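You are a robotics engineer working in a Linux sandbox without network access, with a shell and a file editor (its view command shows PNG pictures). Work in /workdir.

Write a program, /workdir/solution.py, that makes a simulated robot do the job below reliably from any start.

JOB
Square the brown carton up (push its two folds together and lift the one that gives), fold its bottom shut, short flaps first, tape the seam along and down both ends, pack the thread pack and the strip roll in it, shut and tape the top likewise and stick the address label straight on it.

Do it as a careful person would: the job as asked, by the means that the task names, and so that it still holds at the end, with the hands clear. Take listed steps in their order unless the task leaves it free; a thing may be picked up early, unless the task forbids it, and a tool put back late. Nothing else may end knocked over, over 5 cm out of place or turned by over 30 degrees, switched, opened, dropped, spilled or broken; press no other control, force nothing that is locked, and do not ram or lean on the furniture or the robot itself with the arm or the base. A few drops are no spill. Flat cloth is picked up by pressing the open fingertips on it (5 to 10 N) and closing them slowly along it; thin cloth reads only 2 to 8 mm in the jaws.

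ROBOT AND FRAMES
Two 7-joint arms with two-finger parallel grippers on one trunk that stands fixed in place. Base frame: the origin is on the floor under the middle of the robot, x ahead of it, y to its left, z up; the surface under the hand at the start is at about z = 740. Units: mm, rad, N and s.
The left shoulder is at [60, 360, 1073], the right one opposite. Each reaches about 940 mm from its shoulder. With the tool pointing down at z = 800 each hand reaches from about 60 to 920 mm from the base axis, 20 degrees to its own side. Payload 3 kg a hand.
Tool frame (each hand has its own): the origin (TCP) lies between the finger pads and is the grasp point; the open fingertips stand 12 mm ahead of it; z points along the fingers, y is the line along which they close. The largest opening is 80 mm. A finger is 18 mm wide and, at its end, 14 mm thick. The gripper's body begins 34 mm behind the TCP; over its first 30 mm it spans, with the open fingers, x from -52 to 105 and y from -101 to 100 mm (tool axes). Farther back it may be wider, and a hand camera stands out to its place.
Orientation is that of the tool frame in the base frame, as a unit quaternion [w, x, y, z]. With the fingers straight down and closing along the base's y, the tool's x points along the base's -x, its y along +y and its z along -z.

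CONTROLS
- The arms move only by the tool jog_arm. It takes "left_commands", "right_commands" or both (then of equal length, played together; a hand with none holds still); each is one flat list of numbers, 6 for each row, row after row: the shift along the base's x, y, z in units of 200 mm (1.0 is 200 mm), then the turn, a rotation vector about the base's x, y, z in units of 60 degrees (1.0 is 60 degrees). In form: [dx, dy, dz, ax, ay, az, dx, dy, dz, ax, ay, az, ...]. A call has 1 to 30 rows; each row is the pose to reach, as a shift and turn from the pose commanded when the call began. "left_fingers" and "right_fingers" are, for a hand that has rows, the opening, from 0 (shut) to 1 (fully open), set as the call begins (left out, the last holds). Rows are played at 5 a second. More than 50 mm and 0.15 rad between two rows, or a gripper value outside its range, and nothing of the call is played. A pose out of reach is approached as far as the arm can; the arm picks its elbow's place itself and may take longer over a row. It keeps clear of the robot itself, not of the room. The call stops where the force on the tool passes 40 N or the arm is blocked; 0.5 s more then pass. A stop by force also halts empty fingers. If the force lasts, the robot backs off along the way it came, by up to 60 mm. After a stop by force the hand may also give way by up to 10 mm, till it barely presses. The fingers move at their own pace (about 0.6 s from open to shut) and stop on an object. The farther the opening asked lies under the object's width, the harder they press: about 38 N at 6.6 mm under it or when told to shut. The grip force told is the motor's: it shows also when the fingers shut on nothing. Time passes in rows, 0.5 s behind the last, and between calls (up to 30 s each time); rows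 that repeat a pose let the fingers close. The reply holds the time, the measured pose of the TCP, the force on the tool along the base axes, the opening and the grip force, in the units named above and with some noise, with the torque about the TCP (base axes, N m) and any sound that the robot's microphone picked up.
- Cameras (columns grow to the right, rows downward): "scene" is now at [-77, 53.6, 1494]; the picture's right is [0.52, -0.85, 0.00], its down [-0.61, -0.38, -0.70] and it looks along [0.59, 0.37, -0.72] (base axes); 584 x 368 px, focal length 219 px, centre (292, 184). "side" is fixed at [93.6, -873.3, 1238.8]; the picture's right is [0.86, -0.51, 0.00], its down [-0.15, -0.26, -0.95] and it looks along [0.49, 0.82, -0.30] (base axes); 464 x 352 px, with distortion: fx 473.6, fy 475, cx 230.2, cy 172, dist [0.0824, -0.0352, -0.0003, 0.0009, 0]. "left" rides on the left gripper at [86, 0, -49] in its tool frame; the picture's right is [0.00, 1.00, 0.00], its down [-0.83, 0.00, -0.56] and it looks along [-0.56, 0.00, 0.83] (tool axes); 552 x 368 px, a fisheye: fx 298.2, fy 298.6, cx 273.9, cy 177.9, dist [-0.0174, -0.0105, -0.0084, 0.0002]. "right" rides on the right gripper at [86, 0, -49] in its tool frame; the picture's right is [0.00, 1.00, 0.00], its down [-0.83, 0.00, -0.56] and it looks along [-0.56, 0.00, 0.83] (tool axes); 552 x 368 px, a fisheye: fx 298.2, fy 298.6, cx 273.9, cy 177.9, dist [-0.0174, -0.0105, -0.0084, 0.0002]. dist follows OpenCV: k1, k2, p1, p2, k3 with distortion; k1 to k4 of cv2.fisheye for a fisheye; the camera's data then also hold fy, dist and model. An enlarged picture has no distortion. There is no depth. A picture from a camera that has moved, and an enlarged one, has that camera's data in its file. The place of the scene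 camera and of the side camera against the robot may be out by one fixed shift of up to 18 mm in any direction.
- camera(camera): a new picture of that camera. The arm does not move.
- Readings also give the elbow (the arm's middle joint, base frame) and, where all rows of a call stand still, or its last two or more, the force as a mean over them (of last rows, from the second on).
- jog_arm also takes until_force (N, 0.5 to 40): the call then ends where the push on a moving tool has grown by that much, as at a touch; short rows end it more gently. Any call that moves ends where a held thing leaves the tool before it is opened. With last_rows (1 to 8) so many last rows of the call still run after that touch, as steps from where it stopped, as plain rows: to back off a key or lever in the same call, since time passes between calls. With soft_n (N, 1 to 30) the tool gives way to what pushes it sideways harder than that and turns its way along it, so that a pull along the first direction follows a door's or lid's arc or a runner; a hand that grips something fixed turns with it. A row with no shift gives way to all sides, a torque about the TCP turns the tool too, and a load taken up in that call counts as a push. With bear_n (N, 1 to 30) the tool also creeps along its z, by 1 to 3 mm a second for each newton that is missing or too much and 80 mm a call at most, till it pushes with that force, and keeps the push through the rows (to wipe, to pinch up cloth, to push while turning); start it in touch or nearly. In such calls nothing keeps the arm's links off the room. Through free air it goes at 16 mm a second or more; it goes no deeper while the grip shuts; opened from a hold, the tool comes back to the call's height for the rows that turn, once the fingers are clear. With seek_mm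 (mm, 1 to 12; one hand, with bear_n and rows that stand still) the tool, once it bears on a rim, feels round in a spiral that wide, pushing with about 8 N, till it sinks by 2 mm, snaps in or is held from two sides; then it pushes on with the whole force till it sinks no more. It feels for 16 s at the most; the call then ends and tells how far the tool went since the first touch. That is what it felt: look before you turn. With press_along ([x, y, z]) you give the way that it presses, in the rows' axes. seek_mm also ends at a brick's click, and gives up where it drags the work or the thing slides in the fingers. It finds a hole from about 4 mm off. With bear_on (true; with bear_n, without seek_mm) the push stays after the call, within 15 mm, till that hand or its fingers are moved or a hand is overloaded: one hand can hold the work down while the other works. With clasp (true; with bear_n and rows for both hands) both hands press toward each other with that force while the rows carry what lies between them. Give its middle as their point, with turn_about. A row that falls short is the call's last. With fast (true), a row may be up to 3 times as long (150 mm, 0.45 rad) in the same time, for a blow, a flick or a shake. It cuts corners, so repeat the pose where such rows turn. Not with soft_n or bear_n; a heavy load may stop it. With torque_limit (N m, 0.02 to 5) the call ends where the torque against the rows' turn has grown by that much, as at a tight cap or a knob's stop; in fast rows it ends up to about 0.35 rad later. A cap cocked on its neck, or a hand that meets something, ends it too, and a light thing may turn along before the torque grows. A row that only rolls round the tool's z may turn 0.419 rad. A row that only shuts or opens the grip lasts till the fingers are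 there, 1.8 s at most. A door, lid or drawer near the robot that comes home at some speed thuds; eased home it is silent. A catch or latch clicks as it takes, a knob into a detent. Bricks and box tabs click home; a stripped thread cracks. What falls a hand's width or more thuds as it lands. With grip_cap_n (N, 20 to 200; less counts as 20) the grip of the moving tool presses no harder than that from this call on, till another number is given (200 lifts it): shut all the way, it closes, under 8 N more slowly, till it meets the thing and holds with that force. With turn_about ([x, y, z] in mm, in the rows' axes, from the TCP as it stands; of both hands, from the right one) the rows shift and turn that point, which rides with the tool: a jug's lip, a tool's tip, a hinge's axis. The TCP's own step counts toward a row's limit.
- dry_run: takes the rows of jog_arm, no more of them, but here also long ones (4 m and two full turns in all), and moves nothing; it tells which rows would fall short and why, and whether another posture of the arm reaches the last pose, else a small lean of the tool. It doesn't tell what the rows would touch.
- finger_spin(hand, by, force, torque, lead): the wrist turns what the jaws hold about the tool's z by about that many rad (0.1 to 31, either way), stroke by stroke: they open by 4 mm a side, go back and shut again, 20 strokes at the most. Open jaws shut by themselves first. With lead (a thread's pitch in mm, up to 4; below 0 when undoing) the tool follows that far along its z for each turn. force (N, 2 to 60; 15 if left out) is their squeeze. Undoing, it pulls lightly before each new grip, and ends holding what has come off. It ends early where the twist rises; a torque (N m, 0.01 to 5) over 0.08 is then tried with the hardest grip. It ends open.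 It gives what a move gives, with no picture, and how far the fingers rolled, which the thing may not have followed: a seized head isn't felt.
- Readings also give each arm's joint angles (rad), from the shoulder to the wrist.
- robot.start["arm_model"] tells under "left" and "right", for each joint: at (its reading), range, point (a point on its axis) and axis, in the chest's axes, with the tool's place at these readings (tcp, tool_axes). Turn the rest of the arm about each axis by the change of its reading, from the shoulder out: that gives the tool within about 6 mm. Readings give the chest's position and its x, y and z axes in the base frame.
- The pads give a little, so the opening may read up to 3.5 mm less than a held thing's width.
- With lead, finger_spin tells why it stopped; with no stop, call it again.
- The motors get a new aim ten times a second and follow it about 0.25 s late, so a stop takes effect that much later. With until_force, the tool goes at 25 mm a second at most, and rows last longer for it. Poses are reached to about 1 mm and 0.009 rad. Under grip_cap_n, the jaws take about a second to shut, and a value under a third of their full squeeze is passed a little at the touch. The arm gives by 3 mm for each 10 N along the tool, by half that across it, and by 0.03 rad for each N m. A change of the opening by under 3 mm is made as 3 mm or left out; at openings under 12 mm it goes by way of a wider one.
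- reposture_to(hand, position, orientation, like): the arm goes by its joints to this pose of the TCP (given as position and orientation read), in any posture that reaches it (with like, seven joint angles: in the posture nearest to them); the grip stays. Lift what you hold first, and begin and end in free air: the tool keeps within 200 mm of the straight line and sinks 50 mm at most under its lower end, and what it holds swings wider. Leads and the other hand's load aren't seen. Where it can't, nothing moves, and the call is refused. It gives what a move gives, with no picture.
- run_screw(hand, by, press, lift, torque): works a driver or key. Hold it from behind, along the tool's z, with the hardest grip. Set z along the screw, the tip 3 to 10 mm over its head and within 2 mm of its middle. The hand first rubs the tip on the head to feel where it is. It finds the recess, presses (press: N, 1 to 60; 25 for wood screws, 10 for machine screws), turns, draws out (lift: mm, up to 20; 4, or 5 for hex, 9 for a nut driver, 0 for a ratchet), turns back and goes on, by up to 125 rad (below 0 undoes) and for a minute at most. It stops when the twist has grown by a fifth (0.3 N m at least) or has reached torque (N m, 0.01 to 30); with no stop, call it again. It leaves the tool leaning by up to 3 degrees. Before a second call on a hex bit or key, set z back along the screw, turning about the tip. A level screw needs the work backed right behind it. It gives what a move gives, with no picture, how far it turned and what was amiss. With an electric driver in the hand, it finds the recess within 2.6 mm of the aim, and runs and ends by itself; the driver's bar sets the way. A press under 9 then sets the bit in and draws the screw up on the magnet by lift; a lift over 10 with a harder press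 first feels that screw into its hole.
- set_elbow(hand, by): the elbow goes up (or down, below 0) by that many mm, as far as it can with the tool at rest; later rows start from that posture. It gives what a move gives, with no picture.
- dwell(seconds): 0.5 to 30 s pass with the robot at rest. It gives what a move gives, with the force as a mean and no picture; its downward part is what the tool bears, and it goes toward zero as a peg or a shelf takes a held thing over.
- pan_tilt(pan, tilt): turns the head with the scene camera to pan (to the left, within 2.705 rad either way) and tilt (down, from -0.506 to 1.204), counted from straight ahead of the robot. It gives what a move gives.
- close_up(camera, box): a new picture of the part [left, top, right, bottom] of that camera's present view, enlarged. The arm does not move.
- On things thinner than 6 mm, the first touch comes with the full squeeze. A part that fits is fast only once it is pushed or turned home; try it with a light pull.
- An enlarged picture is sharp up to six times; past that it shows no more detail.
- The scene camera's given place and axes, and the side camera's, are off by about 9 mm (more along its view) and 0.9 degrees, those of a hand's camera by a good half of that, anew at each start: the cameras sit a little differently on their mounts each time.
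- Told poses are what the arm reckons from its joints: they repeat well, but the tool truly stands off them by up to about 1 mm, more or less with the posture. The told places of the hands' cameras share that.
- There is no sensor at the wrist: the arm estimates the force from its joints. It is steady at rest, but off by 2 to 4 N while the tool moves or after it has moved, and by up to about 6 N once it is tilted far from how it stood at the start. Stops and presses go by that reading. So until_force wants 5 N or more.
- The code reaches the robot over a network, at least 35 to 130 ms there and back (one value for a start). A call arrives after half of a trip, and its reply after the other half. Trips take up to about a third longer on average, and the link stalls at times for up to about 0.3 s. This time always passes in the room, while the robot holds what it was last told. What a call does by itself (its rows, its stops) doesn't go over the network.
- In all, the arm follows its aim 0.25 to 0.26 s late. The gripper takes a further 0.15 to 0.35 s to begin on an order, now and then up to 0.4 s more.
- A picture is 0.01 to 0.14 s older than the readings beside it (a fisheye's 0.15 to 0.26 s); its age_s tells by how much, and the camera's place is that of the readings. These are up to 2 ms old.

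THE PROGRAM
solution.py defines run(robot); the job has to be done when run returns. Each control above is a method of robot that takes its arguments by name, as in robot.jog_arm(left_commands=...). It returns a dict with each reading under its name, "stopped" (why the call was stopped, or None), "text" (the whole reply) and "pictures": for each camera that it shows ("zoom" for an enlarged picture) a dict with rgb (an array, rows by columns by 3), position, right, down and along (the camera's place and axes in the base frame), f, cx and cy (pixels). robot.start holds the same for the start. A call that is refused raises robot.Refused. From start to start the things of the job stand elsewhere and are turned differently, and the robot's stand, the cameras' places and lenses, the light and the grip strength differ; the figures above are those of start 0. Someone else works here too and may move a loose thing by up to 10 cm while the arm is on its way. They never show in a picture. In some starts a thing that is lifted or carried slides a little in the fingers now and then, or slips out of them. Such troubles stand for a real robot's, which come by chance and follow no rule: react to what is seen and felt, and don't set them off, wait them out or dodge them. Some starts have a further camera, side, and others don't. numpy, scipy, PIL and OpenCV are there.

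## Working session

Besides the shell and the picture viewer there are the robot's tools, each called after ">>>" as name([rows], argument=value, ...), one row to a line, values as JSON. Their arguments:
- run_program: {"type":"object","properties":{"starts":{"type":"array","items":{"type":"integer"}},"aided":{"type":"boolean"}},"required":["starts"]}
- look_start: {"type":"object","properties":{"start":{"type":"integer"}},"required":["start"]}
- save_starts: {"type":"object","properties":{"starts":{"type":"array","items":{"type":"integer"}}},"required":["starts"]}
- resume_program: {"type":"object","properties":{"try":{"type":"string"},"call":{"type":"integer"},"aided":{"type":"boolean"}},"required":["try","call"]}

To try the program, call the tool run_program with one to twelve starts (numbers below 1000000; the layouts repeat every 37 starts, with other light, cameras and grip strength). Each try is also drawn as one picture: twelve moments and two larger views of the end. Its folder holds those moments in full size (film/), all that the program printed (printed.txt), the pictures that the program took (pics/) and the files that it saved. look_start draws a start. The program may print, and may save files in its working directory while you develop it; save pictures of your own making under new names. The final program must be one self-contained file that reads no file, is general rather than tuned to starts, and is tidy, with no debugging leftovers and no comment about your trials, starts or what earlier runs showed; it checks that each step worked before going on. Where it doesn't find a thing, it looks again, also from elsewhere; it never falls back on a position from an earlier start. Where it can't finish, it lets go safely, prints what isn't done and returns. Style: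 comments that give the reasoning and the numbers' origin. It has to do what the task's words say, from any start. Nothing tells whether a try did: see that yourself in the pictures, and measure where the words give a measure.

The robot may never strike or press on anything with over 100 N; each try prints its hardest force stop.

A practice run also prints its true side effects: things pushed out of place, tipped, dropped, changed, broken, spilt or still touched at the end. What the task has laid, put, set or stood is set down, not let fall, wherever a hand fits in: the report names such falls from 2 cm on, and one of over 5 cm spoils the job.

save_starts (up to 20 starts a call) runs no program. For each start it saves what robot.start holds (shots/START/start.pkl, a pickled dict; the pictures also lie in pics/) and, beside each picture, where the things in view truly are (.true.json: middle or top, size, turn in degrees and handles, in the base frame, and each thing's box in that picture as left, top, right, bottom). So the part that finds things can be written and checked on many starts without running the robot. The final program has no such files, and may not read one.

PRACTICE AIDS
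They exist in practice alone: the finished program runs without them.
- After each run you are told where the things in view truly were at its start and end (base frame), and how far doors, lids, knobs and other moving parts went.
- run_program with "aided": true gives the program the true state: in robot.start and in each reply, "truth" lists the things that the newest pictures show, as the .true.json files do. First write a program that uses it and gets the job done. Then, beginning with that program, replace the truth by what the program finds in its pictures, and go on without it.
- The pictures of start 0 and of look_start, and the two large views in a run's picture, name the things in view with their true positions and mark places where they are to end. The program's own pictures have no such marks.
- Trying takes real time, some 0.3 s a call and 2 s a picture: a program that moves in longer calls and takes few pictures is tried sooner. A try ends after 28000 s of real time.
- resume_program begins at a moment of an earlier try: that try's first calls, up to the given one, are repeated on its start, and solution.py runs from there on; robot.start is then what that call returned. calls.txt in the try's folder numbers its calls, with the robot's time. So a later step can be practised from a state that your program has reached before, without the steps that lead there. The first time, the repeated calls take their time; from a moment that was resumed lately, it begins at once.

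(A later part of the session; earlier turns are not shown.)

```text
                                                                                                                                                                                                                                                                                                                                                                                                                                                                                                                                                                                                                                                                                                                                                                                                                                                                                                                                                                                                                                                                                                                                                                                                                                                                                                                                                                                                                                                                                                                                                                                                                                                                                                                                                                                                                                                                                                                                                                                                                                                                                                                                                                                                                                                                                                                                                                                                                           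                                                                                                                                                        END @ 310 ey 374

start 6: the program ran to its end; ended at 518 s after 260 calls; force stops 0; side effects: swap gun is still touched; picture: runs/109_start6/film.png
truly, at the start (base frame, mm): brown carton middle [690.0, 131.0, 742.0], turned -102.0 degrees; thread pack middle [636.0, 417.0, 765.0], turned -1.0 degrees; brown carton inside top [651.0, 139.0, 813.0], turned -102.0 degrees; strip roll middle [675.0, 326.0, 765.0], turned 137.0 degrees; address label middle [808.0, 402.0, 815.0], turned -103.0 degrees; brown carton back bottom flap middle [581.0, 11.0, 751.0], turned to 0.0 degrees (shut 90.0, open 0.0); brown carton right bottom flap middle [579.0, -20.0, 744.0], turned to -0.0 degrees (shut 90.0, open 0.0); brown carton back wall middle [661.0, -6.0, 751.0], turned to 178.0 degrees (shut 90.0, open 0.0); brown carton front bottom flap middle [610.0, 147.0, 742.0], turned to 0.0 degrees (shut 90.0, open 0.0); red tape gun middle [638.0, -219.0, 769.0], turned 5.0 degrees; brown carton back top flap middle [740.0, -23.0, 751.0], turned to 0.0 degrees (shut 90.0, open 0.0); brown carton left bottom flap middle [620.0, 176.0, 748.0], turned to 0.0 degrees (shut 90.0, open 0.0); brown carton left wall middle [696.0, 160.0, 748.0], turned to 2.0 degrees (shut 90.0, open 0.0); brown carton front top flap middle [769.0, 114.0, 742.0], turned to 0.0 degrees (shut 90.0, open 0.0); brown carton left top flap middle [772.0, 144.0, 748.0], turned to 0.0 degrees (shut 90.0, open 0.0); label feeder middle [833.0, 396.0, 777.0], turned -103.0 degrees
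truly, at the end (base frame, mm): brown carton middle [456.0, 132.0, 856.0], turned 179.0 degrees; thread pack middle [636.0, 417.0, 765.0], turned -1.0 degrees; brown carton inside top [455.0, 60.0, 896.0], turned 179.0 degrees; strip roll middle [675.0, 326.0, 765.0], turned 137.0 degrees; address label middle [808.0, 402.0, 815.0], turned -103.0 degrees; red tape gun middle [482.0, -209.0, 909.0], turned 90.0 degrees; brown carton back bottom flap middle [451.0, 15.0, 925.0], turned to 50.0 degrees (shut 90.0, open 0.0); brown carton back wall middle [451.0, -12.0, 856.0], turned to 91.6 degrees (shut 90.0, open 0.0); brown carton front bottom flap middle [456.0, 104.0, 925.0], turned to 49.5 degrees (shut 90.0, open 0.0); brown carton left bottom flap middle [520.0, 60.0, 897.0], turned to 91.8 degrees (shut 90.0, open 0.0); brown carton back top flap middle [451.0, -12.0, 775.0], turned to 0.1 degrees (shut 90.0, open 0.0); brown carton right bottom flap middle [387.0, 60.0, 895.0], turned to 94.4 degrees (shut 90.0, open 0.0); brown carton left wall middle [555.0, 58.0, 856.0], turned to 88.4 degrees (shut 90.0, open 0.0); brown carton right wall middle [352.0, 61.0, 856.0], turned to 88.4 degrees (shut 90.0, open 0.0); brown carton front top flap middle [456.0, 131.0, 775.0], turned to 0.5 degrees (shut 90.0, open 0.0); brown carton left top flap middle [555.0, 58.0, 779.0], turned to 0.0 degrees (shut 90.0, open 0.0)
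truly, parts that move: brown carton back bottom flap turns from 90 (shut) to 0 (open) degrees: 0 at the start, -0.1 to 90.5 on the way, 50 at the end; brown carton right bottom flap turns from 90 (shut) to 0 (open) degrees: -0 at the start, -0 to 168.2 on the way, 94.4 at the end; brown carton back wall turns from 90 (shut) to 0 (open) degrees: 178 at the start, 46 to 178 on the way, 91.6 at the end; brown carton front bottom flap turns from 90 (shut) to 0 (open) degrees: 0 at the start, 0 to 89.8 on the way, 49.5 at the end; brown carton back top flap turns from 90 (shut) to 0 (open) degrees: 0 at the start, -0.2 to 0.7 on the way, 0.1 at the end; brown carton left bottom flap turns from 90 (shut) to 0 (open) degrees: 0 at the start, 0 to 163.2 on the way, 91.8 at the end; brown carton left wall turns from 90 (shut) to 0 (open) degrees: 2 at the start, 2 to 134 on the way, 88.4 at the end; brown carton front top flap turns from 90 (shut) to 0 (open) degrees: 0 at the start, 0 to 0.6 on the way, 0.5 at the end
                                                                                                                                                                                                                                                                                                                                                                                                                                                                                                                                                                                                                                                                                                                                                                                                                                                                                                                                                                                                                                                                                                                                                                                                                                                                                                                                                                                                                             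                                                                                                                                                                                                                                                                                                                                                                                                                                                                                                                                                                                                                                                                                                                                                                                                                                                                                                                                                                                                                                                                                                                                                      END @ 260 ey 373

start 8: the program crashed; ended at 142 s after 97 calls; force stops 0; side effects: none; picture: runs/109_start8/film.png
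truly, at the start (base frame, mm): brown carton middle [690.0, -12.0, 742.0], turned -82.0 degrees; thread pack middle [696.0, 313.0, 765.0], turned -117.0 degrees; brown carton inside top [650.0, -17.0, 813.0], turned -82.0 degrees; strip roll middle [648.0, 175.0, 765.0], turned -115.0 degrees; address label middle [846.0, 242.0, 815.0], turned -95.0 degrees; brown carton back bottom flap middle [629.0, -162.0, 751.0], turned to 0.0 degrees (shut 90.0, open 0.0); brown carton right bottom flap middle [637.0, -191.0, 744.0], turned to -0.0 degrees (shut 90.0, open 0.0); brown carton back wall middle [710.0, -150.0, 751.0], turned to 178.0 degrees (shut 90.0, open 0.0); brown carton right wall middle [714.0, -180.0, 744.0], turned to 2.0 degrees (shut 90.0, open 0.0); brown carton front bottom flap middle [609.0, -23.0, 742.0], turned to 0.0 degrees (shut 90.0, open 0.0); brown carton left bottom flap middle [609.0, 7.0, 748.0], turned to 0.0 degrees (shut 90.0, open 0.0); brown carton back top flap middle [790.0, -138.0, 751.0], turned to 0.0 degrees (shut 90.0, open 0.0); brown carton right top flap middle [791.0, -169.0, 744.0], turned to -0.0 degrees (shut 90.0, open 0.0); brown carton left wall middle [685.0, 18.0, 748.0], turned to 2.0 degrees (shut 90.0, open 0.0); brown carton front top flap middle [770.0, 0.0, 742.0], turned to 0.0 degrees (shut 90.0, open 0.0); brown carton left top flap middle [762.0, 29.0, 748.0], turned to 0.0 degrees (shut 90.0, open 0.0)
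truly, at the end (base frame, mm): brown carton middle [690.0, -11.0, 742.0], turned -82.0 degrees; thread pack middle [696.0, 313.0, 765.0], turned -117.0 degrees; brown carton inside top [651.0, -17.0, 814.0], turned -82.0 degrees; strip roll middle [649.0, 176.0, 765.0], turned -114.0 degrees; address label middle [846.0, 242.0, 815.0], turned -95.0 degrees; red tape gun middle [568.0, -226.0, 792.0], turned -91.0 degrees; brown carton right bottom flap middle [637.0, -191.0, 744.0], turned to -0.3 degrees (shut 90.0, open 0.0); brown carton back bottom flap middle [629.0, -162.0, 750.0], turned to 0.8 degrees (shut 90.0, open 0.0)
truly, parts that move: brown carton back bottom flap turns from 90 (shut) to 0 (open) degrees: 0 at the start, 0 to 0.8 on the way, 0.8 at the end; brown carton right bottom flap turns from 90 (shut) to 0 (open) degrees: -0 at the start, -0.3 to -0 on the way, -0.3 at the end; brown carton back wall turns from 90 (shut) to 0 (open) degrees: 178 at the start, 178 to 178 on the way, 178 at the end; brown carton right wall turns from 90 (shut) to 0 (open) degrees: 2 at the start, 2 to 2 on the way, 2 at the end; brown carton front bottom flap turns from 90 (shut) to 0 (open) degrees: 0 at the start, 0 to 0.2 on the way, 0.2 at the end; brown carton left bottom flap turns from 90 (shut) to 0 (open) degrees: 0 at the start, 0 to 0 on the way, 0 at the end; brown carton back top flap turns from 90 (shut) to 0 (open) degrees: 0 at the start, 0 to 0 on the way, 0 at the end; brown carton right top flap turns from 90 (shut) to 0 (open) degrees: -0 at the start, -0 to -0 on the way, -0 at the end
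^^^^^^^^^^^^^^^^^^^^^^
  File "solution.py", line 1718, in new
    try: return old(self, *a, **k)
                ~~~^^^^^^^^^^^^^^^
  File "solution.py", line 432, in move
    raise Trouble(reply["stopped"])
<run_path>.Trouble: stopped in row 3 (left hand): the held thing left the tool; the commanded pose is now the measured one

During handling of the above exception, another exception occurred:

Traceback (most recent call last):
  File "solution.py", line 451, in grip
    self.go(hand, (None, None), fingers=opening, hold=4, **options)
    ~~~~~~~^^^^^^^^^^^^^^^^^^^^^^^^^^^^^^^^^^^^^^^^^^^^^^^^^^^^^^^^
  File "solution.py", line 440, in go
    return self.move(*({hand: pose} for pose in poses), **options)
           ~~~~~~~~~^^^^^^^^^^^^^^^^^^^^^^^^^^^^^^^^^^^^^^^^^^^^^^
  File "solution.py", line 1718, in new
    try: return old(self, *a, **k)
                ~~~^^^^^^^^^^^^^^^
  File "solution.py", line 432, in move
    raise Trouble(reply["stopped"])
<run_path>.Trouble: stopped in row 1 (left hand): the held thing left the tool; the commanded pose is now the measured one
FAILED draw the flat carton to the work place stopped in row 1 (left hand): the held thing left the tool; the commanded pose is now the measured one @ 74
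KINDS ['rise0', 'rise1', 'far', 'back2']
  #81 spot tape gun [ 694.  -406.3   -0.1] lie0 tilt0 share 0.97 err [ 0.   0.7 -0.1]
  #85 spot tape gun [ 692.7 -407.5   -0.1] lie0 tilt0 share 0.96 err [-1.3 -0.5 -0.1]
  #93 seat [-1.2  1.5  0.4 -1. ] 1.00 || C [690.0, -12.0, 742.0] y-82.0 t0 bbf:0 btf:0 bw:178 fbf:0 ftf:0 lbf:0 lw:2 rbf:0 rtf:0 rw:2
DROP rise0 @ 95 t=139
Traceback (most recent call last):
  File "solution.py", line 1797, in run
    try: after(job, job.arms)
         ~~~~~^^^^^^^^^^^^^^^
  File "solution.py", line 1832, in after
    drops(job, arms, kinds, ON_FLAPS)
    ~~~~~^^^^^^^^^^^^^^^^^^^^^^^^^^^^
  File "solution.py", line 1821, in drops
    job.rest(); job.fetch_gun(middle)
                ~~~~~~~~~~~~~^^^^^^^^
  File "solution.py", line 1375, in fetch_gun
    self.right_gun()
    ~~~~~~~~~~~~~~^^
  File "solution.py", line 1401, in right_gun
    by_carton = CELLS[..., 1] > self.carton[1] - HALF_WIDE - 15
                                ~~~~~~~~~~~^^^
TypeError: 'NoneType' object is not subscriptable

start 11: the program ran to its end; ended at 743 s after 377 calls; force stops 0; side effects: swap gun is still touched; picture: runs/109_start11/film.png
truly, at the start (base frame, mm): brown carton middle [698.0, 28.0, 742.0], turned -114.0 degrees; thread pack middle [635.0, 247.0, 765.0], turned -116.0 degrees; brown carton inside top [662.0, 44.0, 813.0], turned -114.0 degrees; strip roll middle [763.0, 218.0, 765.0], turned 64.0 degrees; address label middle [773.0, 365.0, 815.0], turned -80.0 degrees; brown carton back bottom flap middle [567.0, -67.0, 751.0], turned to 0.0 degrees (shut 90.0, open 0.0); brown carton right bottom flap middle [559.0, -96.0, 744.0], turned to -0.0 degrees (shut 90.0, open 0.0); brown carton back wall middle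 [642.0, -100.0, 751.0], turned to 178.0 degrees (shut 90.0, open 0.0); brown carton back top flap middle [716.0, -133.0, 751.0], turned to 0.0 degrees (shut 90.0, open 0.0); label feeder middle [799.0, 369.0, 777.0], turned -80.0 degrees; brown carton front bottom flap middle [624.0, 61.0, 742.0], turned to 0.0 degrees (shut 90.0, open 0.0); brown carton left bottom flap middle [640.0, 87.0, 748.0], turned to 0.0 degrees (shut 90.0, open 0.0); brown carton left wall middle [711.0, 56.0, 748.0], turned to 2.0 degrees (shut 90.0, open 0.0); brown carton front top flap middle [773.0, -5.0, 742.0], turned to 0.0 degrees (shut 90.0, open 0.0); brown carton left top flap middle [781.0, 24.0, 748.0], turned to 0.0 degrees (shut 90.0, open 0.0)
truly, at the end (base frame, mm): brown carton middle [434.0, 141.0, 856.0], turned 178.0 degrees; thread pack middle [641.0, 304.0, 765.0], turned 180.0 degrees; brown carton inside top [431.0, 69.0, 896.0], turned 178.0 degrees; strip roll middle [740.0, 258.0, 765.0], turned 66.0 degrees; address label middle [773.0, 365.0, 815.0], turned -80.0 degrees; red tape gun middle [517.0, -380.0, 938.0], turned -67.0 degrees; brown carton front bottom flap middle [433.0, 113.0, 925.0], turned to 49.8 degrees (shut 90.0, open 0.0); brown carton right bottom flap middle [361.0, 70.0, 897.0], turned to 91.3 degrees (shut 90.0, open 0.0); brown carton left bottom flap middle [494.0, 68.0, 895.0], turned to 94.9 degrees (shut 90.0, open 0.0); brown carton back bottom flap middle [422.0, 24.0, 925.0], turned to 49.2 degrees (shut 90.0, open 0.0); brown carton right wall middle [326.0, 73.0, 856.0], turned to 87.2 degrees (shut 90.0, open 0.0); brown carton front top flap middle [434.0, 141.0, 775.0], turned to 0.1 degrees (shut 90.0, open 0.0); orange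 border strip middle [712.0, -610.0, 751.0], turned -91.0 degrees; brown carton left wall middle [529.0, 64.0, 856.0], turned to 87.2 degrees (shut 90.0, open 0.0); brown carton back wall middle [421.0, -3.0, 856.0], turned to 92.8 degrees (shut 90.0, open 0.0); brown carton right top flap middle [326.0, 74.0, 779.0], turned to -0.0 degrees (shut 90.0, open 0.0)
truly, parts that move: brown carton back bottom flap turns from 90 (shut) to 0 (open) degrees: 0 at the start, -0.1 to 89.9 on the way, 49.2 at the end; brown carton right bottom flap turns from 90 (shut) to 0 (open) degrees: -0 at the start, -0 to 162.6 on the way, 91.3 at the end; brown carton back wall turns from 90 (shut) to 0 (open) degrees: 178 at the start, 45.2 to 178 on the way, 92.8 at the end; brown carton back top flap turns from 90 (shut) to 0 (open) degrees: 0 at the start, -0.1 to 1 on the way, 0.9 at the end; brown carton front bottom flap turns from 90 (shut) to 0 (open) degrees: 0 at the start, 0 to 90.4 on the way, 49.8 at the end; brown carton left bottom flap turns from 90 (shut) to 0 (open) degrees: 0 at the start, 0 to 168.6 on the way, 94.9 at the end; brown carton left wall turns from 90 (shut) to 0 (open) degrees: 2 at the start, 2 to 134.8 on the way, 87.2 at the end; brown carton front top flap turns from 90 (shut) to 0 (open) degrees: 0 at the start, -0.5 to 0.5 on the way, 0.1 at the end
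                                                                                                                                                                                                                                                                                                                                                                                                                                                                                                                                                                                                                                                                                                                                                                                                                                                                                                                                                                                                                                                                                                                                                                                                                                                                                                                                                                                                                                                                                                                                                                                                                                                                                                                                                                                                                                                                                                                                                                                                                                                                                                                                                                                                                                                                                                                                                                                                                                                                                                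                                                                                   END @ 376 ey 373

start 14: the program ran to its end; ended at 622 s after 333 calls; force stops 0; side effects: swap gun is still touched; picture: runs/109_start14/film.png
truly, at the start (base frame, mm): brown carton middle [636.0, 53.0, 742.0], turned -67.0 degrees; thread pack middle [633.0, 261.0, 765.0], turned 146.0 degrees; brown carton inside top [600.0, 37.0, 813.0], turned -67.0 degrees; strip roll middle [536.0, 391.0, 765.0], turned -3.0 degrees; address label middle [789.0, 267.0, 815.0], turned -63.0 degrees; brown carton back bottom flap middle [615.0, -108.0, 751.0], turned to 0.0 degrees (shut 90.0, open 0.0); brown carton right bottom flap middle [630.0, -134.0, 744.0], turned to -0.0 degrees (shut 90.0, open 0.0); brown carton back wall middle [690.0, -76.0, 751.0], turned to 178.0 degrees (shut 90.0, open 0.0); brown carton front bottom flap middle [561.0, 21.0, 742.0], turned to 0.0 degrees (shut 90.0, open 0.0); brown carton left bottom flap middle [553.0, 51.0, 748.0], turned to 0.0 degrees (shut 90.0, open 0.0); brown carton right wall middle [702.0, -104.0, 744.0], turned to 2.0 degrees (shut 90.0, open 0.0); brown carton left wall middle [625.0, 80.0, 748.0], turned to 2.0 degrees (shut 90.0, open 0.0); brown carton back top flap middle [765.0, -45.0, 751.0], turned to 0.0 degrees (shut 90.0, open 0.0); brown carton right top flap middle [773.0, -74.0, 744.0], turned to -0.0 degrees (shut 90.0, open 0.0); brown carton left top flap middle [696.0, 110.0, 748.0], turned to 0.0 degrees (shut 90.0, open 0.0); brown carton front top flap middle [711.0, 84.0, 742.0], turned to 0.0 degrees (shut 90.0, open 0.0)
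truly, at the end (base frame, mm): brown carton middle [451.0, 132.0, 856.0], turned -179.0 degrees; thread pack middle [656.0, 372.0, 765.0], turned 179.0 degrees; brown carton inside top [451.0, 61.0, 896.0], turned -179.0 degrees; strip roll middle [535.0, 405.0, 765.0], turned 12.0 degrees; address label middle [789.0, 267.0, 815.0], turned -63.0 degrees; red tape gun middle [482.0, -223.0, 907.0], turned 90.0 degrees; brown carton back bottom flap middle [450.0, 16.0, 925.0], turned to 49.7 degrees (shut 90.0, open 0.0); brown carton back wall middle [450.0, -11.0, 856.0], turned to 91.0 degrees (shut 90.0, open 0.0); brown carton front bottom flap middle [451.0, 105.0, 925.0], turned to 49.7 degrees (shut 90.0, open 0.0); brown carton left bottom flap middle [516.0, 62.0, 895.0], turned to 94.5 degrees (shut 90.0, open 0.0); brown carton back top flap middle [450.0, -11.0, 775.0], turned to 0.3 degrees (shut 90.0, open 0.0); brown carton right bottom flap middle [384.0, 59.0, 897.0], turned to 92.0 degrees (shut 90.0, open 0.0); brown carton left wall middle [552.0, 61.0, 856.0], turned to 89.0 degrees (shut 90.0, open 0.0); brown carton right wall middle [348.0, 60.0, 856.0], turned to 89.0 degrees (shut 90.0, open 0.0); brown carton front top flap middle [451.0, 132.0, 775.0], turned to -0.0 degrees (shut 90.0, open 0.0); brown carton left top flap middle [552.0, 61.0, 779.0], turned to 0.1 degrees (shut 90.0, open 0.0)
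truly, parts that move: brown carton back bottom flap turns from 90 (shut) to 0 (open) degrees: 0 at the start, -0.1 to 90.1 on the way, 49.7 at the end; brown carton right bottom flap turns from 90 (shut) to 0 (open) degrees: -0 at the start, -0.1 to 163.9 on the way, 92 at the end; brown carton back wall turns from 90 (shut) to 0 (open) degrees: 178 at the start, 45.7 to 178 on the way, 91 at the end; brown carton front bottom flap turns from 90 (shut) to 0 (open) degrees: 0 at the start, 0 to 90 on the way, 49.7 at the end; brown carton left bottom flap turns from 90 (shut) to 0 (open) degrees: 0 at the start, 0 to 167.5 on the way, 94.5 at the end; brown carton right wall turns from 90 (shut) to 0 (open) degrees: 2 at the start, 2 to 134.3 on the way, 89 at the end; brown carton left wall turns from 90 (shut) to 0 (open) degrees: 2 at the start, 2 to 134.3 on the way, 89 at the end; brown carton back top flap turns from 90 (shut) to 0 (open) degrees: 0 at the start, -0.1 to 0.5 on the way, 0.3 at the end
                                                                                                                                                                                                                                                                                                                                                                                                                                                                                                                                                                                                                                                                                                                                                                                                                                                                                                                                                                                                                                                                                                                                                                                                                                                                                                                                                                                                                                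                                                                                                                                                                                                                                                                                                                                                                                                                                                                                                                                                                                                                                                                                                                                                                                                                                                                                                                                                                                                                                                                                                                                                   END @ 333 ey 374

start 18: the program ran to its end; ended at 592 s after 313 calls; force stops 0; side effects: swap gun is still touched; picture: runs/109_start18/film.png
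truly, at the start (base frame, mm): brown carton middle [674.0, 71.0, 742.0], turned -91.0 degrees; thread pack middle [402.0, 239.0, 765.0], turned -134.0 degrees; brown carton inside top [635.0, 72.0, 813.0], turned -91.0 degrees; strip roll middle [730.0, 448.0, 765.0], turned -15.0 degrees; address label middle [711.0, 310.0, 815.0], turned -98.0 degrees; brown carton back bottom flap middle [590.0, -67.0, 751.0], turned to 0.0 degrees (shut 90.0, open 0.0); brown carton right bottom flap middle [593.0, -97.0, 744.0], turned to -0.0 degrees (shut 90.0, open 0.0); brown carton back wall middle [671.0, -69.0, 751.0], turned to 178.0 degrees (shut 90.0, open 0.0); brown carton right wall middle [670.0, -99.0, 744.0], turned to 2.0 degrees (shut 90.0, open 0.0); brown carton front bottom flap middle [593.0, 73.0, 742.0], turned to 0.0 degrees (shut 90.0, open 0.0); brown carton left bottom flap middle [598.0, 103.0, 748.0], turned to 0.0 degrees (shut 90.0, open 0.0); brown carton left wall middle [675.0, 101.0, 748.0], turned to 2.0 degrees (shut 90.0, open 0.0); brown carton back top flap middle [752.0, -71.0, 751.0], turned to 0.0 degrees (shut 90.0, open 0.0); brown carton right top flap middle [748.0, -101.0, 744.0], turned to -0.0 degrees (shut 90.0, open 0.0); label feeder middle [737.0, 306.0, 777.0], turned -98.0 degrees; brown carton front top flap middle [756.0, 69.0, 742.0], turned to 0.0 degrees (shut 90.0, open 0.0)
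truly, at the end (base frame, mm): brown carton middle [451.0, 131.0, 856.0], turned 180.0 degrees; thread pack middle [556.0, 396.0, 765.0], turned -180.0 degrees; brown carton inside top [451.0, 59.0, 896.0], turned 180.0 degrees; strip roll middle [730.0, 448.0, 765.0], turned -15.0 degrees; address label middle [711.0, 310.0, 815.0], turned -98.0 degrees; red tape gun middle [483.0, -216.0, 905.0], turned 90.0 degrees; brown carton back bottom flap middle [450.0, 14.0, 925.0], turned to 49.3 degrees (shut 90.0, open 0.0); brown carton back wall middle [449.0, -13.0, 856.0], turned to 90.5 degrees (shut 90.0, open 0.0); brown carton front bottom flap middle [451.0, 103.0, 925.0], turned to 49.8 degrees (shut 90.0, open 0.0); brown carton left bottom flap middle [517.0, 59.0, 894.0], turned to 97.1 degrees (shut 90.0, open 0.0); brown carton right bottom flap middle [384.0, 59.0, 899.0], turned to 88.9 degrees (shut 90.0, open 0.0); brown carton back top flap middle [449.0, -13.0, 775.0], turned to 0.4 degrees (shut 90.0, open 0.0); brown carton left wall middle [552.0, 59.0, 856.0], turned to 89.5 degrees (shut 90.0, open 0.0); brown carton right wall middle [348.0, 59.0, 856.0], turned to 89.5 degrees (shut 90.0, open 0.0); brown carton front top flap middle [451.0, 131.0, 775.0], turned to -0.0 degrees (shut 90.0, open 0.0); brown carton left top flap middle [552.0, 59.0, 779.0], turned to 0.0 degrees (shut 90.0, open 0.0)
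truly, parts that move: brown carton back bottom flap turns from 90 (shut) to 0 (open) degrees: 0 at the start, 0 to 89.8 on the way, 49.3 at the end; brown carton right bottom flap turns from 90 (shut) to 0 (open) degrees: -0 at the start, -0 to 158.5 on the way, 88.9 at the end; brown carton back wall turns from 90 (shut) to 0 (open) degrees: 178 at the start, 46 to 178 on the way, 90.5 at the end; brown carton right wall turns from 90 (shut) to 0 (open) degrees: 2 at the start, 2 to 134 on the way, 89.5 at the end; brown carton front bottom flap turns from 90 (shut) to 0 (open) degrees: 0 at the start, 0 to 90.3 on the way, 49.8 at the end; brown carton left bottom flap turns from 90 (shut) to 0 (open) degrees: 0 at the start, 0 to 172 on the way, 97.1 at the end; brown carton left wall turns from 90 (shut) to 0 (open) degrees: 2 at the start, 2 to 134 on the way, 89.5 at the end; brown carton back top flap turns from 90 (shut) to 0 (open) degrees: 0 at the start, -0.1 to 0.7 on the way, 0.4 at the end
                                                                                                                                                                                                                                                                                                                                                                                                                                                                                                                                                                                                                                                                                                                                                                                                                                                                                                                                                                                                                                                                                                                                                                                                                                                                                                                                                                                                                                   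                                                                                                                                                                                                                                                                                                                                                                                                                                                                                                                                                                                                                                                                                                                                                                                                                                                                                                                                                                                                                                                                                                                                                END @ 313 ey 373

start 22: the program ran to its end; ended at 864 s after 455 calls; force stops 0; side effects: none; picture: runs/109_start22/film.png
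truly, at the start (base frame, mm): brown carton middle [723.0, 24.0, 742.0], turned -90.0 degrees; thread pack middle [601.0, 247.0, 765.0], turned 115.0 degrees; brown carton inside top [683.0, 24.0, 813.0], turned -90.0 degrees; strip roll middle [772.0, 213.0, 765.0], turned 8.0 degrees; address label middle [815.0, 361.0, 815.0], turned -81.0 degrees; brown carton back wall middle [722.0, -116.0, 751.0], turned to 178.0 degrees (shut 90.0, open 0.0); brown carton back bottom flap middle [641.0, -116.0, 751.0], turned to 0.0 degrees (shut 90.0, open 0.0); brown carton right wall middle [722.0, -146.0, 744.0], turned to 2.0 degrees (shut 90.0, open 0.0); brown carton right bottom flap middle [645.0, -146.0, 744.0], turned to -0.0 degrees (shut 90.0, open 0.0); brown carton back top flap middle [804.0, -116.0, 751.0], turned to 0.0 degrees (shut 90.0, open 0.0); brown carton right top flap middle [800.0, -146.0, 744.0], turned to -0.0 degrees (shut 90.0, open 0.0); brown carton front bottom flap middle [641.0, 24.0, 742.0], turned to 0.0 degrees (shut 90.0, open 0.0); brown carton left wall middle [723.0, 54.0, 748.0], turned to 2.0 degrees (shut 90.0, open 0.0); brown carton left bottom flap middle [645.0, 54.0, 748.0], turned to 0.0 degrees (shut 90.0, open 0.0); red tape gun middle [684.0, -318.0, 769.0], turned 12.0 degrees; brown carton front top flap middle [804.0, 24.0, 742.0], turned to 0.0 degrees (shut 90.0, open 0.0)
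truly, at the end (base frame, mm): brown carton middle [452.0, 132.0, 856.0], turned -180.0 degrees; thread pack middle [695.0, 296.0, 765.0], turned 180.0 degrees; brown carton inside top [452.0, 60.0, 896.0], turned -180.0 degrees; strip roll middle [772.0, 213.0, 765.0], turned 8.0 degrees; address label middle [815.0, 361.0, 815.0], turned -81.0 degrees; brown carton front bottom flap middle [452.0, 105.0, 925.0], turned to 49.7 degrees (shut 90.0, open 0.0); brown carton left bottom flap middle [516.0, 61.0, 897.0], turned to 92.0 degrees (shut 90.0, open 0.0); red tape gun middle [526.0, -295.0, 827.0], turned -167.0 degrees; brown carton back bottom flap middle [449.0, 16.0, 925.0], turned to 49.9 degrees (shut 90.0, open 0.0); brown carton left wall middle [552.0, 60.0, 856.0], turned to 88.5 degrees (shut 90.0, open 0.0); brown carton right bottom flap middle [384.0, 59.0, 896.0], turned to 93.9 degrees (shut 90.0, open 0.0); brown carton back wall middle [449.0, -12.0, 856.0], turned to 91.5 degrees (shut 90.0, open 0.0); brown carton front top flap middle [452.0, 131.0, 775.0], turned to 0.9 degrees (shut 90.0, open 0.0); brown carton right wall middle [348.0, 60.0, 856.0], turned to 88.5 degrees (shut 90.0, open 0.0)
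truly, parts that move: brown carton back wall turns from 90 (shut) to 0 (open) degrees: 178 at the start, 45.1 to 178 on the way, 91.5 at the end; brown carton back bottom flap turns from 90 (shut) to 0 (open) degrees: 0 at the start, -0.2 to 90.5 on the way, 49.9 at the end; brown carton right wall turns from 90 (shut) to 0 (open) degrees: 2 at the start, 2 to 134.9 on the way, 88.5 at the end; brown carton right bottom flap turns from 90 (shut) to 0 (open) degrees: -0 at the start, -0 to 167.6 on the way, 93.9 at the end; brown carton back top flap turns from 90 (shut) to 0 (open) degrees: 0 at the start, -0.4 to 0.3 on the way, -0.3 at the end; brown carton right top flap turns from 90 (shut) to 0 (open) degrees: -0 at the start, -0 to -0 on the way, 0 at the end; brown carton front bottom flap turns from 90 (shut) to 0 (open) degrees: 0 at the start, 0 to 90.5 on the way, 49.7 at the end; brown carton left wall turns from 90 (shut) to 0 (open) degrees: 2 at the start, 2 to 134.9 on the way, 88.5 at the end
                                                                                                                                                                                                                                                                                                                                                                                                                                                                                                                                                                                                                                                                                                                                                                                                                                                                                                                                                                                                                                                                                                                                                                                                                                                                                                                                                                                                                             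                                                                                                                                                                                                                                                                                                                                                                                                                                                                                                                                                                                                                                                                                                                                                                                                                                                                                                                                                                                                                                                                                                                                                      END @ 455 ey 379

start 24: the program ran to its end; ended at 652 s after 330 calls; force stops 0; side effects: swap gun is still touched; picture: runs/109_start24/film.png
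truly, at the start (base frame, mm): brown carton middle [671.0, 47.0, 742.0], turned -82.0 degrees; thread pack middle [504.0, 389.0, 765.0], turned 107.0 degrees; brown carton inside top [632.0, 42.0, 813.0], turned -82.0 degrees; strip roll middle [456.0, 222.0, 765.0], turned 135.0 degrees; address label middle [706.0, 319.0, 815.0], turned -66.0 degrees; brown carton back bottom flap middle [610.0, -103.0, 751.0], turned to 0.0 degrees (shut 90.0, open 0.0); brown carton right bottom flap middle [618.0, -132.0, 744.0], turned to -0.0 degrees (shut 90.0, open 0.0); brown carton back wall middle [691.0, -91.0, 751.0], turned to 178.0 degrees (shut 90.0, open 0.0); brown carton right wall middle [695.0, -121.0, 744.0], turned to 2.0 degrees (shut 90.0, open 0.0); brown carton front bottom flap middle [590.0, 36.0, 742.0], turned to 0.0 degrees (shut 90.0, open 0.0); brown carton left bottom flap middle [590.0, 66.0, 748.0], turned to 0.0 degrees (shut 90.0, open 0.0); brown carton left wall middle [666.0, 77.0, 748.0], turned to 2.0 degrees (shut 90.0, open 0.0); brown carton back top flap middle [771.0, -80.0, 751.0], turned to 0.0 degrees (shut 90.0, open 0.0); brown carton right top flap middle [771.0, -110.0, 744.0], turned to -0.0 degrees (shut 90.0, open 0.0); label feeder middle [730.0, 329.0, 777.0], turned -66.0 degrees; brown carton front top flap middle [751.0, 59.0, 742.0], turned to 0.0 degrees (shut 90.0, open 0.0)
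truly, at the end (base frame, mm): brown carton middle [333.0, 131.0, 856.0], turned -179.0 degrees; thread pack middle [687.0, 176.0, 765.0], turned 180.0 degrees; brown carton inside top [334.0, 59.0, 896.0], turned -179.0 degrees; strip roll middle [602.0, 424.0, 765.0], turned 150.0 degrees; address label middle [706.0, 319.0, 815.0], turned -66.0 degrees; red tape gun middle [482.0, -217.0, 909.0], turned 91.0 degrees; brown carton front bottom flap middle [333.0, 104.0, 925.0], turned to 49.8 degrees (shut 90.0, open 0.0); brown carton back bottom flap middle [333.0, 14.0, 925.0], turned to 49.8 degrees (shut 90.0, open 0.0); brown carton back wall middle [333.0, -13.0, 856.0], turned to 91.1 degrees (shut 90.0, open 0.0); brown carton left bottom flap middle [399.0, 61.0, 895.0], turned to 94.5 degrees (shut 90.0, open 0.0); brown carton left wall middle [435.0, 61.0, 856.0], turned to 88.9 degrees (shut 90.0, open 0.0); brown carton right bottom flap middle [267.0, 57.0, 897.0], turned to 91.7 degrees (shut 90.0, open 0.0); brown carton back top flap middle [333.0, -13.0, 775.0], turned to -0.1 degrees (shut 90.0, open 0.0); brown carton front top flap middle [333.0, 130.0, 775.0], turned to 1.1 degrees (shut 90.0, open 0.0); brown carton left top flap middle [434.0, 61.0, 779.0], turned to 1.4 degrees (shut 90.0, open 0.0); brown carton right wall middle [231.0, 57.0, 856.0], turned to 88.9 degrees (shut 90.0, open 0.0)
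truly, parts that move: brown carton back bottom flap turns from 90 (shut) to 0 (open) degrees: 0 at the start, -0.1 to 90.4 on the way, 49.8 at the end; brown carton right bottom flap turns from 90 (shut) to 0 (open) degrees: -0 at the start, -0 to 163.2 on the way, 91.7 at the end; brown carton back wall turns from 90 (shut) to 0 (open) degrees: 178 at the start, 45.6 to 178 on the way, 91.1 at the end; brown carton right wall turns from 90 (shut) to 0 (open) degrees: 2 at the start, 2 to 134.4 on the way, 88.9 at the end; brown carton front bottom flap turns from 90 (shut) to 0 (open) degrees: 0 at the start, 0 to 90.5 on the way, 49.8 at the end; brown carton left bottom flap turns from 90 (shut) to 0 (open) degrees: 0 at the start, 0 to 168.1 on the way, 94.5 at the end; brown carton left wall turns from 90 (shut) to 0 (open) degrees: 2 at the start, 2 to 134.4 on the way, 88.9 at the end; brown carton back top flap turns from 90 (shut) to 0 (open) degrees: 0 at the start, -0.2 to 0.5 on the way, -0.1 at the end
                                                                                                                                                                                                                                                                                                                                                                                                                                                                                                                                                                                                                                                                                                                                                                                                                                                                                                                                                                                                                                                                                                                                                                                                                                                                                                                                                                                                                       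                                                                                                                                                                                                                                                                                                                                                                                                                                                                                                                                                                                                                                                                                                                                                                                                                                                                                                                                                                                                                                                                                                                                                            END @ 330 ey 374

start 27: the program ran to its end; ended at 956 s after 510 calls; force stops 0; side effects: none; picture: runs/109_start27/film.png
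truly, at the start (base frame, mm): brown carton middle [540.0, 24.0, 742.0], turned -66.0 degrees; thread pack middle [612.0, 226.0, 765.0], turned 165.0 degrees; brown carton inside top [504.0, 8.0, 813.0], turned -66.0 degrees; strip roll middle [421.0, 191.0, 765.0], turned 92.0 degrees; address label middle [734.0, 256.0, 815.0], turned -93.0 degrees; brown carton back wall middle [597.0, -104.0, 751.0], turned to 178.0 degrees (shut 90.0, open 0.0); brown carton right wall middle [609.0, -132.0, 744.0], turned to 2.0 degrees (shut 90.0, open 0.0); brown carton back top flap middle [671.0, -71.0, 751.0], turned to 0.0 degrees (shut 90.0, open 0.0); brown carton back bottom flap middle [522.0, -137.0, 751.0], turned to 0.0 degrees (shut 90.0, open 0.0); brown carton right top flap middle [680.0, -100.0, 744.0], turned to -0.0 degrees (shut 90.0, open 0.0); brown carton right bottom flap middle [538.0, -163.0, 744.0], turned to -0.0 degrees (shut 90.0, open 0.0); brown carton front top flap middle [615.0, 57.0, 742.0], turned to 0.0 degrees (shut 90.0, open 0.0); brown carton front bottom flap middle [466.0, -8.0, 742.0], turned to 0.0 degrees (shut 90.0, open 0.0); carton leaflet middle [871.0, -55.0, 873.0], turned -88.0 degrees; brown carton left wall middle [528.0, 52.0, 748.0], turned to 2.0 degrees (shut 90.0, open 0.0); brown carton left top flap middle [599.0, 83.0, 748.0], turned to 0.0 degrees (shut 90.0, open 0.0)
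truly, at the end (base frame, mm): brown carton middle [355.0, 202.0, 856.0], turned -147.0 degrees; thread pack middle [608.0, 307.0, 765.0], turned 89.0 degrees; brown carton inside top [394.0, 142.0, 896.0], turned -147.0 degrees; strip roll middle [534.0, 403.0, 765.0], turned 107.0 degrees; address label middle [734.0, 256.0, 815.0], turned -93.0 degrees; brown carton front bottom flap middle [370.0, 179.0, 926.0], turned to 49.1 degrees (shut 90.0, open 0.0); brown carton left bottom flap middle [446.0, 177.0, 896.0], turned to 94.4 degrees (shut 90.0, open 0.0); brown carton left wall middle [477.0, 195.0, 856.0], turned to 87.2 degrees (shut 90.0, open 0.0); brown carton back bottom flap middle [413.0, 101.0, 925.0], turned to 49.5 degrees (shut 90.0, open 0.0); brown carton right bottom flap middle [337.0, 103.0, 898.0], turned to 90.5 degrees (shut 90.0, open 0.0); brown carton back wall middle [427.0, 78.0, 856.0], turned to 92.8 degrees (shut 90.0, open 0.0); brown carton front top flap middle [356.0, 202.0, 775.0], turned to 0.6 degrees (shut 90.0, open 0.0); brown carton left top flap middle [477.0, 195.0, 779.0], turned to 0.2 degrees (shut 90.0, open 0.0); red tape gun middle [572.0, 24.0, 769.0], turned -158.0 degrees; brown carton right wall middle [306.0, 85.0, 856.0], turned to 87.2 degrees (shut 90.0, open 0.0); brown carton back top flap middle [427.0, 78.0, 775.0], turned to 0.1 degrees (shut 90.0, open 0.0)
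truly, parts that move: brown carton back wall turns from 90 (shut) to 0 (open) degrees: 178 at the start, 45.7 to 178 on the way, 92.8 at the end; brown carton right wall turns from 90 (shut) to 0 (open) degrees: 2 at the start, 2 to 134.3 on the way, 87.2 at the end; brown carton back top flap turns from 90 (shut) to 0 (open) degrees: 0 at the start, -0.2 to 0.9 on the way, 0.1 at the end; brown carton back bottom flap turns from 90 (shut) to 0 (open) degrees: 0 at the start, -0.1 to 90.4 on the way, 49.5 at the end; brown carton right top flap turns from 90 (shut) to 0 (open) degrees: -0 at the start, -0 to -0 on the way, 0 at the end; brown carton right bottom flap turns from 90 (shut) to 0 (open) degrees: -0 at the start, -0 to 161.6 on the way, 90.5 at the end; brown carton front top flap turns from 90 (shut) to 0 (open) degrees: 0 at the start, 0 to 0.8 on the way, 0.6 at the end; brown carton front bottom flap turns from 90 (shut) to 0 (open) degrees: 0 at the start, 0 to 89.5 on the way, 49.1 at the end
                                                                                                                                                                                                                                                                                                                                                                                                                                                                                                                                                                                                                                                                                                                                                                                                                                                                                                                                                                                                                                                                                                                                                                                                                                                                                                                                                                                                                            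                                                                                                                                                                                                                                                                                                                                                                                                                                                                                                                                                                                                                                                                                                                                                                                                                                                                                                                                                                                                                                                                                                                                                       END @ 510 ey 374

start 30: the program ran to its end; ended at 470 s after 243 calls; force stops 0; side effects: none; picture: runs/109_start30/film.png
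truly, at the start (base frame, mm): brown carton middle [584.0, 145.0, 742.0], turned -73.0 degrees; thread pack middle [716.0, 277.0, 765.0], turned -72.0 degrees; brown carton inside top [546.0, 134.0, 813.0], turned -73.0 degrees; strip roll middle [606.0, 427.0, 765.0], turned -39.0 degrees; address label middle [822.0, 323.0, 815.0], turned -112.0 degrees; brown carton back bottom flap middle [548.0, -12.0, 751.0], turned to 0.0 degrees (shut 90.0, open 0.0); brown carton right bottom flap middle [560.0, -40.0, 744.0], turned to -0.0 degrees (shut 90.0, open 0.0); brown carton back wall middle [626.0, 12.0, 751.0], turned to 178.0 degrees (shut 90.0, open 0.0); brown carton right wall middle [634.0, -17.0, 744.0], turned to 2.0 degrees (shut 90.0, open 0.0); brown carton front bottom flap middle [506.0, 121.0, 742.0], turned to 0.0 degrees (shut 90.0, open 0.0); brown carton left bottom flap middle [501.0, 151.0, 748.0], turned to 0.0 degrees (shut 90.0, open 0.0); brown carton back top flap middle [703.0, 36.0, 751.0], turned to 0.0 degrees (shut 90.0, open 0.0); brown carton right top flap middle [708.0, 6.0, 744.0], turned to -0.0 degrees (shut 90.0, open 0.0); brown carton left wall middle [575.0, 174.0, 748.0], turned to 2.0 degrees (shut 90.0, open 0.0); red tape gun middle [662.0, -274.0, 769.0], turned 29.0 degrees; brown carton front top flap middle [662.0, 169.0, 742.0], turned to 0.0 degrees (shut 90.0, open 0.0)
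truly, at the end (base frame, mm): brown carton middle [415.0, 185.0, 856.0], turned -157.0 degrees; thread pack middle [716.0, 277.0, 765.0], turned -72.0 degrees; brown carton inside top [443.0, 119.0, 896.0], turned -157.0 degrees; strip roll middle [606.0, 427.0, 765.0], turned -39.0 degrees; address label middle [822.0, 323.0, 815.0], turned -112.0 degrees; brown carton front bottom flap middle [426.0, 160.0, 925.0], turned to 49.6 degrees (shut 90.0, open 0.0); brown carton back bottom flap middle [455.0, 75.0, 926.0], turned to 49.0 degrees (shut 90.0, open 0.0); brown carton left bottom flap middle [501.0, 145.0, 894.0], turned to 96.2 degrees (shut 90.0, open 0.0); brown carton right bottom flap middle [380.0, 90.0, 898.0], turned to 89.6 degrees (shut 90.0, open 0.0); brown carton back wall middle [465.0, 50.0, 856.0], turned to 92.7 degrees (shut 90.0, open 0.0); brown carton left wall middle [534.0, 158.0, 856.0], turned to 87.3 degrees (shut 90.0, open 0.0); brown carton front top flap middle [415.0, 185.0, 775.0], turned to 0.1 degrees (shut 90.0, open 0.0); red tape gun middle [611.0, 31.0, 769.0], turned -153.0 degrees; brown carton right wall middle [347.0, 78.0, 856.0], turned to 87.3 degrees (shut 90.0, open 0.0); brown carton left top flap middle [534.0, 158.0, 779.0], turned to 0.0 degrees (shut 90.0, open 0.0); brown carton back top flap middle [465.0, 51.0, 775.0], turned to 0.4 degrees (shut 90.0, open 0.0)
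truly, parts that move: brown carton back bottom flap turns from 90 (shut) to 0 (open) degrees: 0 at the start, -0.1 to 89.4 on the way, 49 at the end; brown carton right bottom flap turns from 90 (shut) to 0 (open) degrees: -0 at the start, -0 to 160.1 on the way, 89.6 at the end; brown carton back wall turns from 90 (shut) to 0 (open) degrees: 178 at the start, 45.4 to 178 on the way, 92.7 at the end; brown carton right wall turns from 90 (shut) to 0 (open) degrees: 2 at the start, 2 to 134.7 on the way, 87.3 at the end; brown carton front bottom flap turns from 90 (shut) to 0 (open) degrees: 0 at the start, 0 to 90.1 on the way, 49.6 at the end; brown carton left bottom flap turns from 90 (shut) to 0 (open) degrees: 0 at the start, 0 to 171.3 on the way, 96.2 at the end; brown carton back top flap turns from 90 (shut) to 0 (open) degrees: 0 at the start, -0.2 to 0.7 on the way, 0.4 at the end; brown carton right top flap turns from 90 (shut) to 0 (open) degrees: -0 at the start, -0 to -0 on the way, -0 at the end
                                                                                                                                                                                                                                                                                                                                                                                                                                                                                                                                                                                                                                                                                                                                                                                                                                                                                                                                                                                                                                                                                                                                                                                                                                                                                                                                                                                                                        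                                                                                                                                                                                                                                                                                                                                                                                                                                                                                                                                                                                                                                                                                                                                                                                                                                                                                                                                                                                                                                                                                                                                                           END @ 243 ey 375

start 33: the program ran to its end; ended at 506 s after 268 calls; force stops 0; side effects: none; picture: runs/109_start33/film.png
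truly, at the start (base frame, mm): brown carton middle [550.0, 52.0, 742.0], turned -94.0 degrees; thread pack middle [655.0, 309.0, 765.0], turned -44.0 degrees; brown carton inside top [510.0, 55.0, 813.0], turned -94.0 degrees; strip roll middle [491.0, 242.0, 765.0], turned 6.0 degrees; address label middle [788.0, 355.0, 815.0], turned -71.0 degrees; brown carton back wall middle [541.0, -88.0, 751.0], turned to 178.0 degrees (shut 90.0, open 0.0); brown carton back bottom flap middle [459.0, -82.0, 751.0], turned to 0.0 degrees (shut 90.0, open 0.0); brown carton left wall middle [552.0, 82.0, 748.0], turned to 2.0 degrees (shut 90.0, open 0.0); brown carton front bottom flap middle [469.0, 57.0, 742.0], turned to 0.0 degrees (shut 90.0, open 0.0); brown carton left bottom flap middle [475.0, 87.0, 748.0], turned to 0.0 degrees (shut 90.0, open 0.0); brown carton back top flap middle [622.0, -93.0, 751.0], turned to 0.0 degrees (shut 90.0, open 0.0); brown carton front top flap middle [631.0, 47.0, 742.0], turned to 0.0 degrees (shut 90.0, open 0.0); brown carton left top flap middle [629.0, 77.0, 748.0], turned to 0.0 degrees (shut 90.0, open 0.0); carton leaflet middle [865.0, 7.0, 873.0], turned -100.0 degrees; label feeder middle [813.0, 364.0, 777.0], turned -71.0 degrees
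truly, at the end (base frame, mm): brown carton middle [439.0, 183.0, 856.0], turned -172.0 degrees; thread pack middle [655.0, 309.0, 765.0], turned -44.0 degrees; brown carton inside top [450.0, 112.0, 896.0], turned -172.0 degrees; strip roll middle [532.0, 404.0, 765.0], turned 21.0 degrees; address label middle [788.0, 355.0, 815.0], turned -71.0 degrees; brown carton front bottom flap middle [443.0, 156.0, 925.0], turned to 49.6 degrees (shut 90.0, open 0.0); brown carton back bottom flap middle [450.0, 67.0, 925.0], turned to 49.6 degrees (shut 90.0, open 0.0); brown carton left bottom flap middle [512.0, 122.0, 897.0], turned to 92.7 degrees (shut 90.0, open 0.0); brown carton right bottom flap middle [381.0, 100.0, 896.0], turned to 93.6 degrees (shut 90.0, open 0.0); brown carton back wall middle [454.0, 40.0, 856.0], turned to 92.6 degrees (shut 90.0, open 0.0); brown carton left wall middle [547.0, 126.0, 856.0], turned to 87.4 degrees (shut 90.0, open 0.0); brown carton right wall middle [346.0, 96.0, 856.0], turned to 87.4 degrees (shut 90.0, open 0.0); brown carton front top flap middle [439.0, 182.0, 775.0], turned to 0.6 degrees (shut 90.0, open 0.0); red tape gun middle [601.0, 25.0, 769.0], turned -160.0 degrees; brown carton left top flap middle [547.0, 126.0, 779.0], turned to 0.0 degrees (shut 90.0, open 0.0); brown carton back top flap middle [454.0, 40.0, 775.0], turned to -0.0 degrees (shut 90.0, open 0.0)
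truly, parts that move: brown carton back wall turns from 90 (shut) to 0 (open) degrees: 178 at the start, 45.3 to 178 on the way, 92.6 at the end; brown carton back bottom flap turns from 90 (shut) to 0 (open) degrees: 0 at the start, -0.3 to 90.4 on the way, 49.6 at the end; brown carton left wall turns from 90 (shut) to 0 (open) degrees: 2 at the start, 2 to 134.7 on the way, 87.4 at the end; brown carton front bottom flap turns from 90 (shut) to 0 (open) degrees: 0 at the start, 0 to 90.2 on the way, 49.6 at the end; brown carton left bottom flap turns from 90 (shut) to 0 (open) degrees: 0 at the start, 0 to 165.3 on the way, 92.7 at the end; brown carton back top flap turns from 90 (shut) to 0 (open) degrees: 0 at the start, -0.3 to 0.6 on the way, -0 at the end; brown carton front top flap turns from 90 (shut) to 0 (open) degrees: 0 at the start, -0.3 to 0.7 on the way, 0.6 at the end; brown carton left top flap turns from 90 (shut) to 0 (open) degrees: 0 at the start, 0 to 0 on the way, 0 at the end
                                                                                                                                                                                                                                                                                                                                                                                                                                                                                                                                                                                                                                                                                                                                                                                                                                                                                                                                                                                                                                                                                                                                                                                                                                                                                                                                                                                                                                  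                                                                                                                                                                                                                                                                                                                                                                                                                                                                                                                                                                                                                                                                                                                                                                                                                                                                                                                                                                                                                                                                                                                                                 END @ 268 ey 374
```

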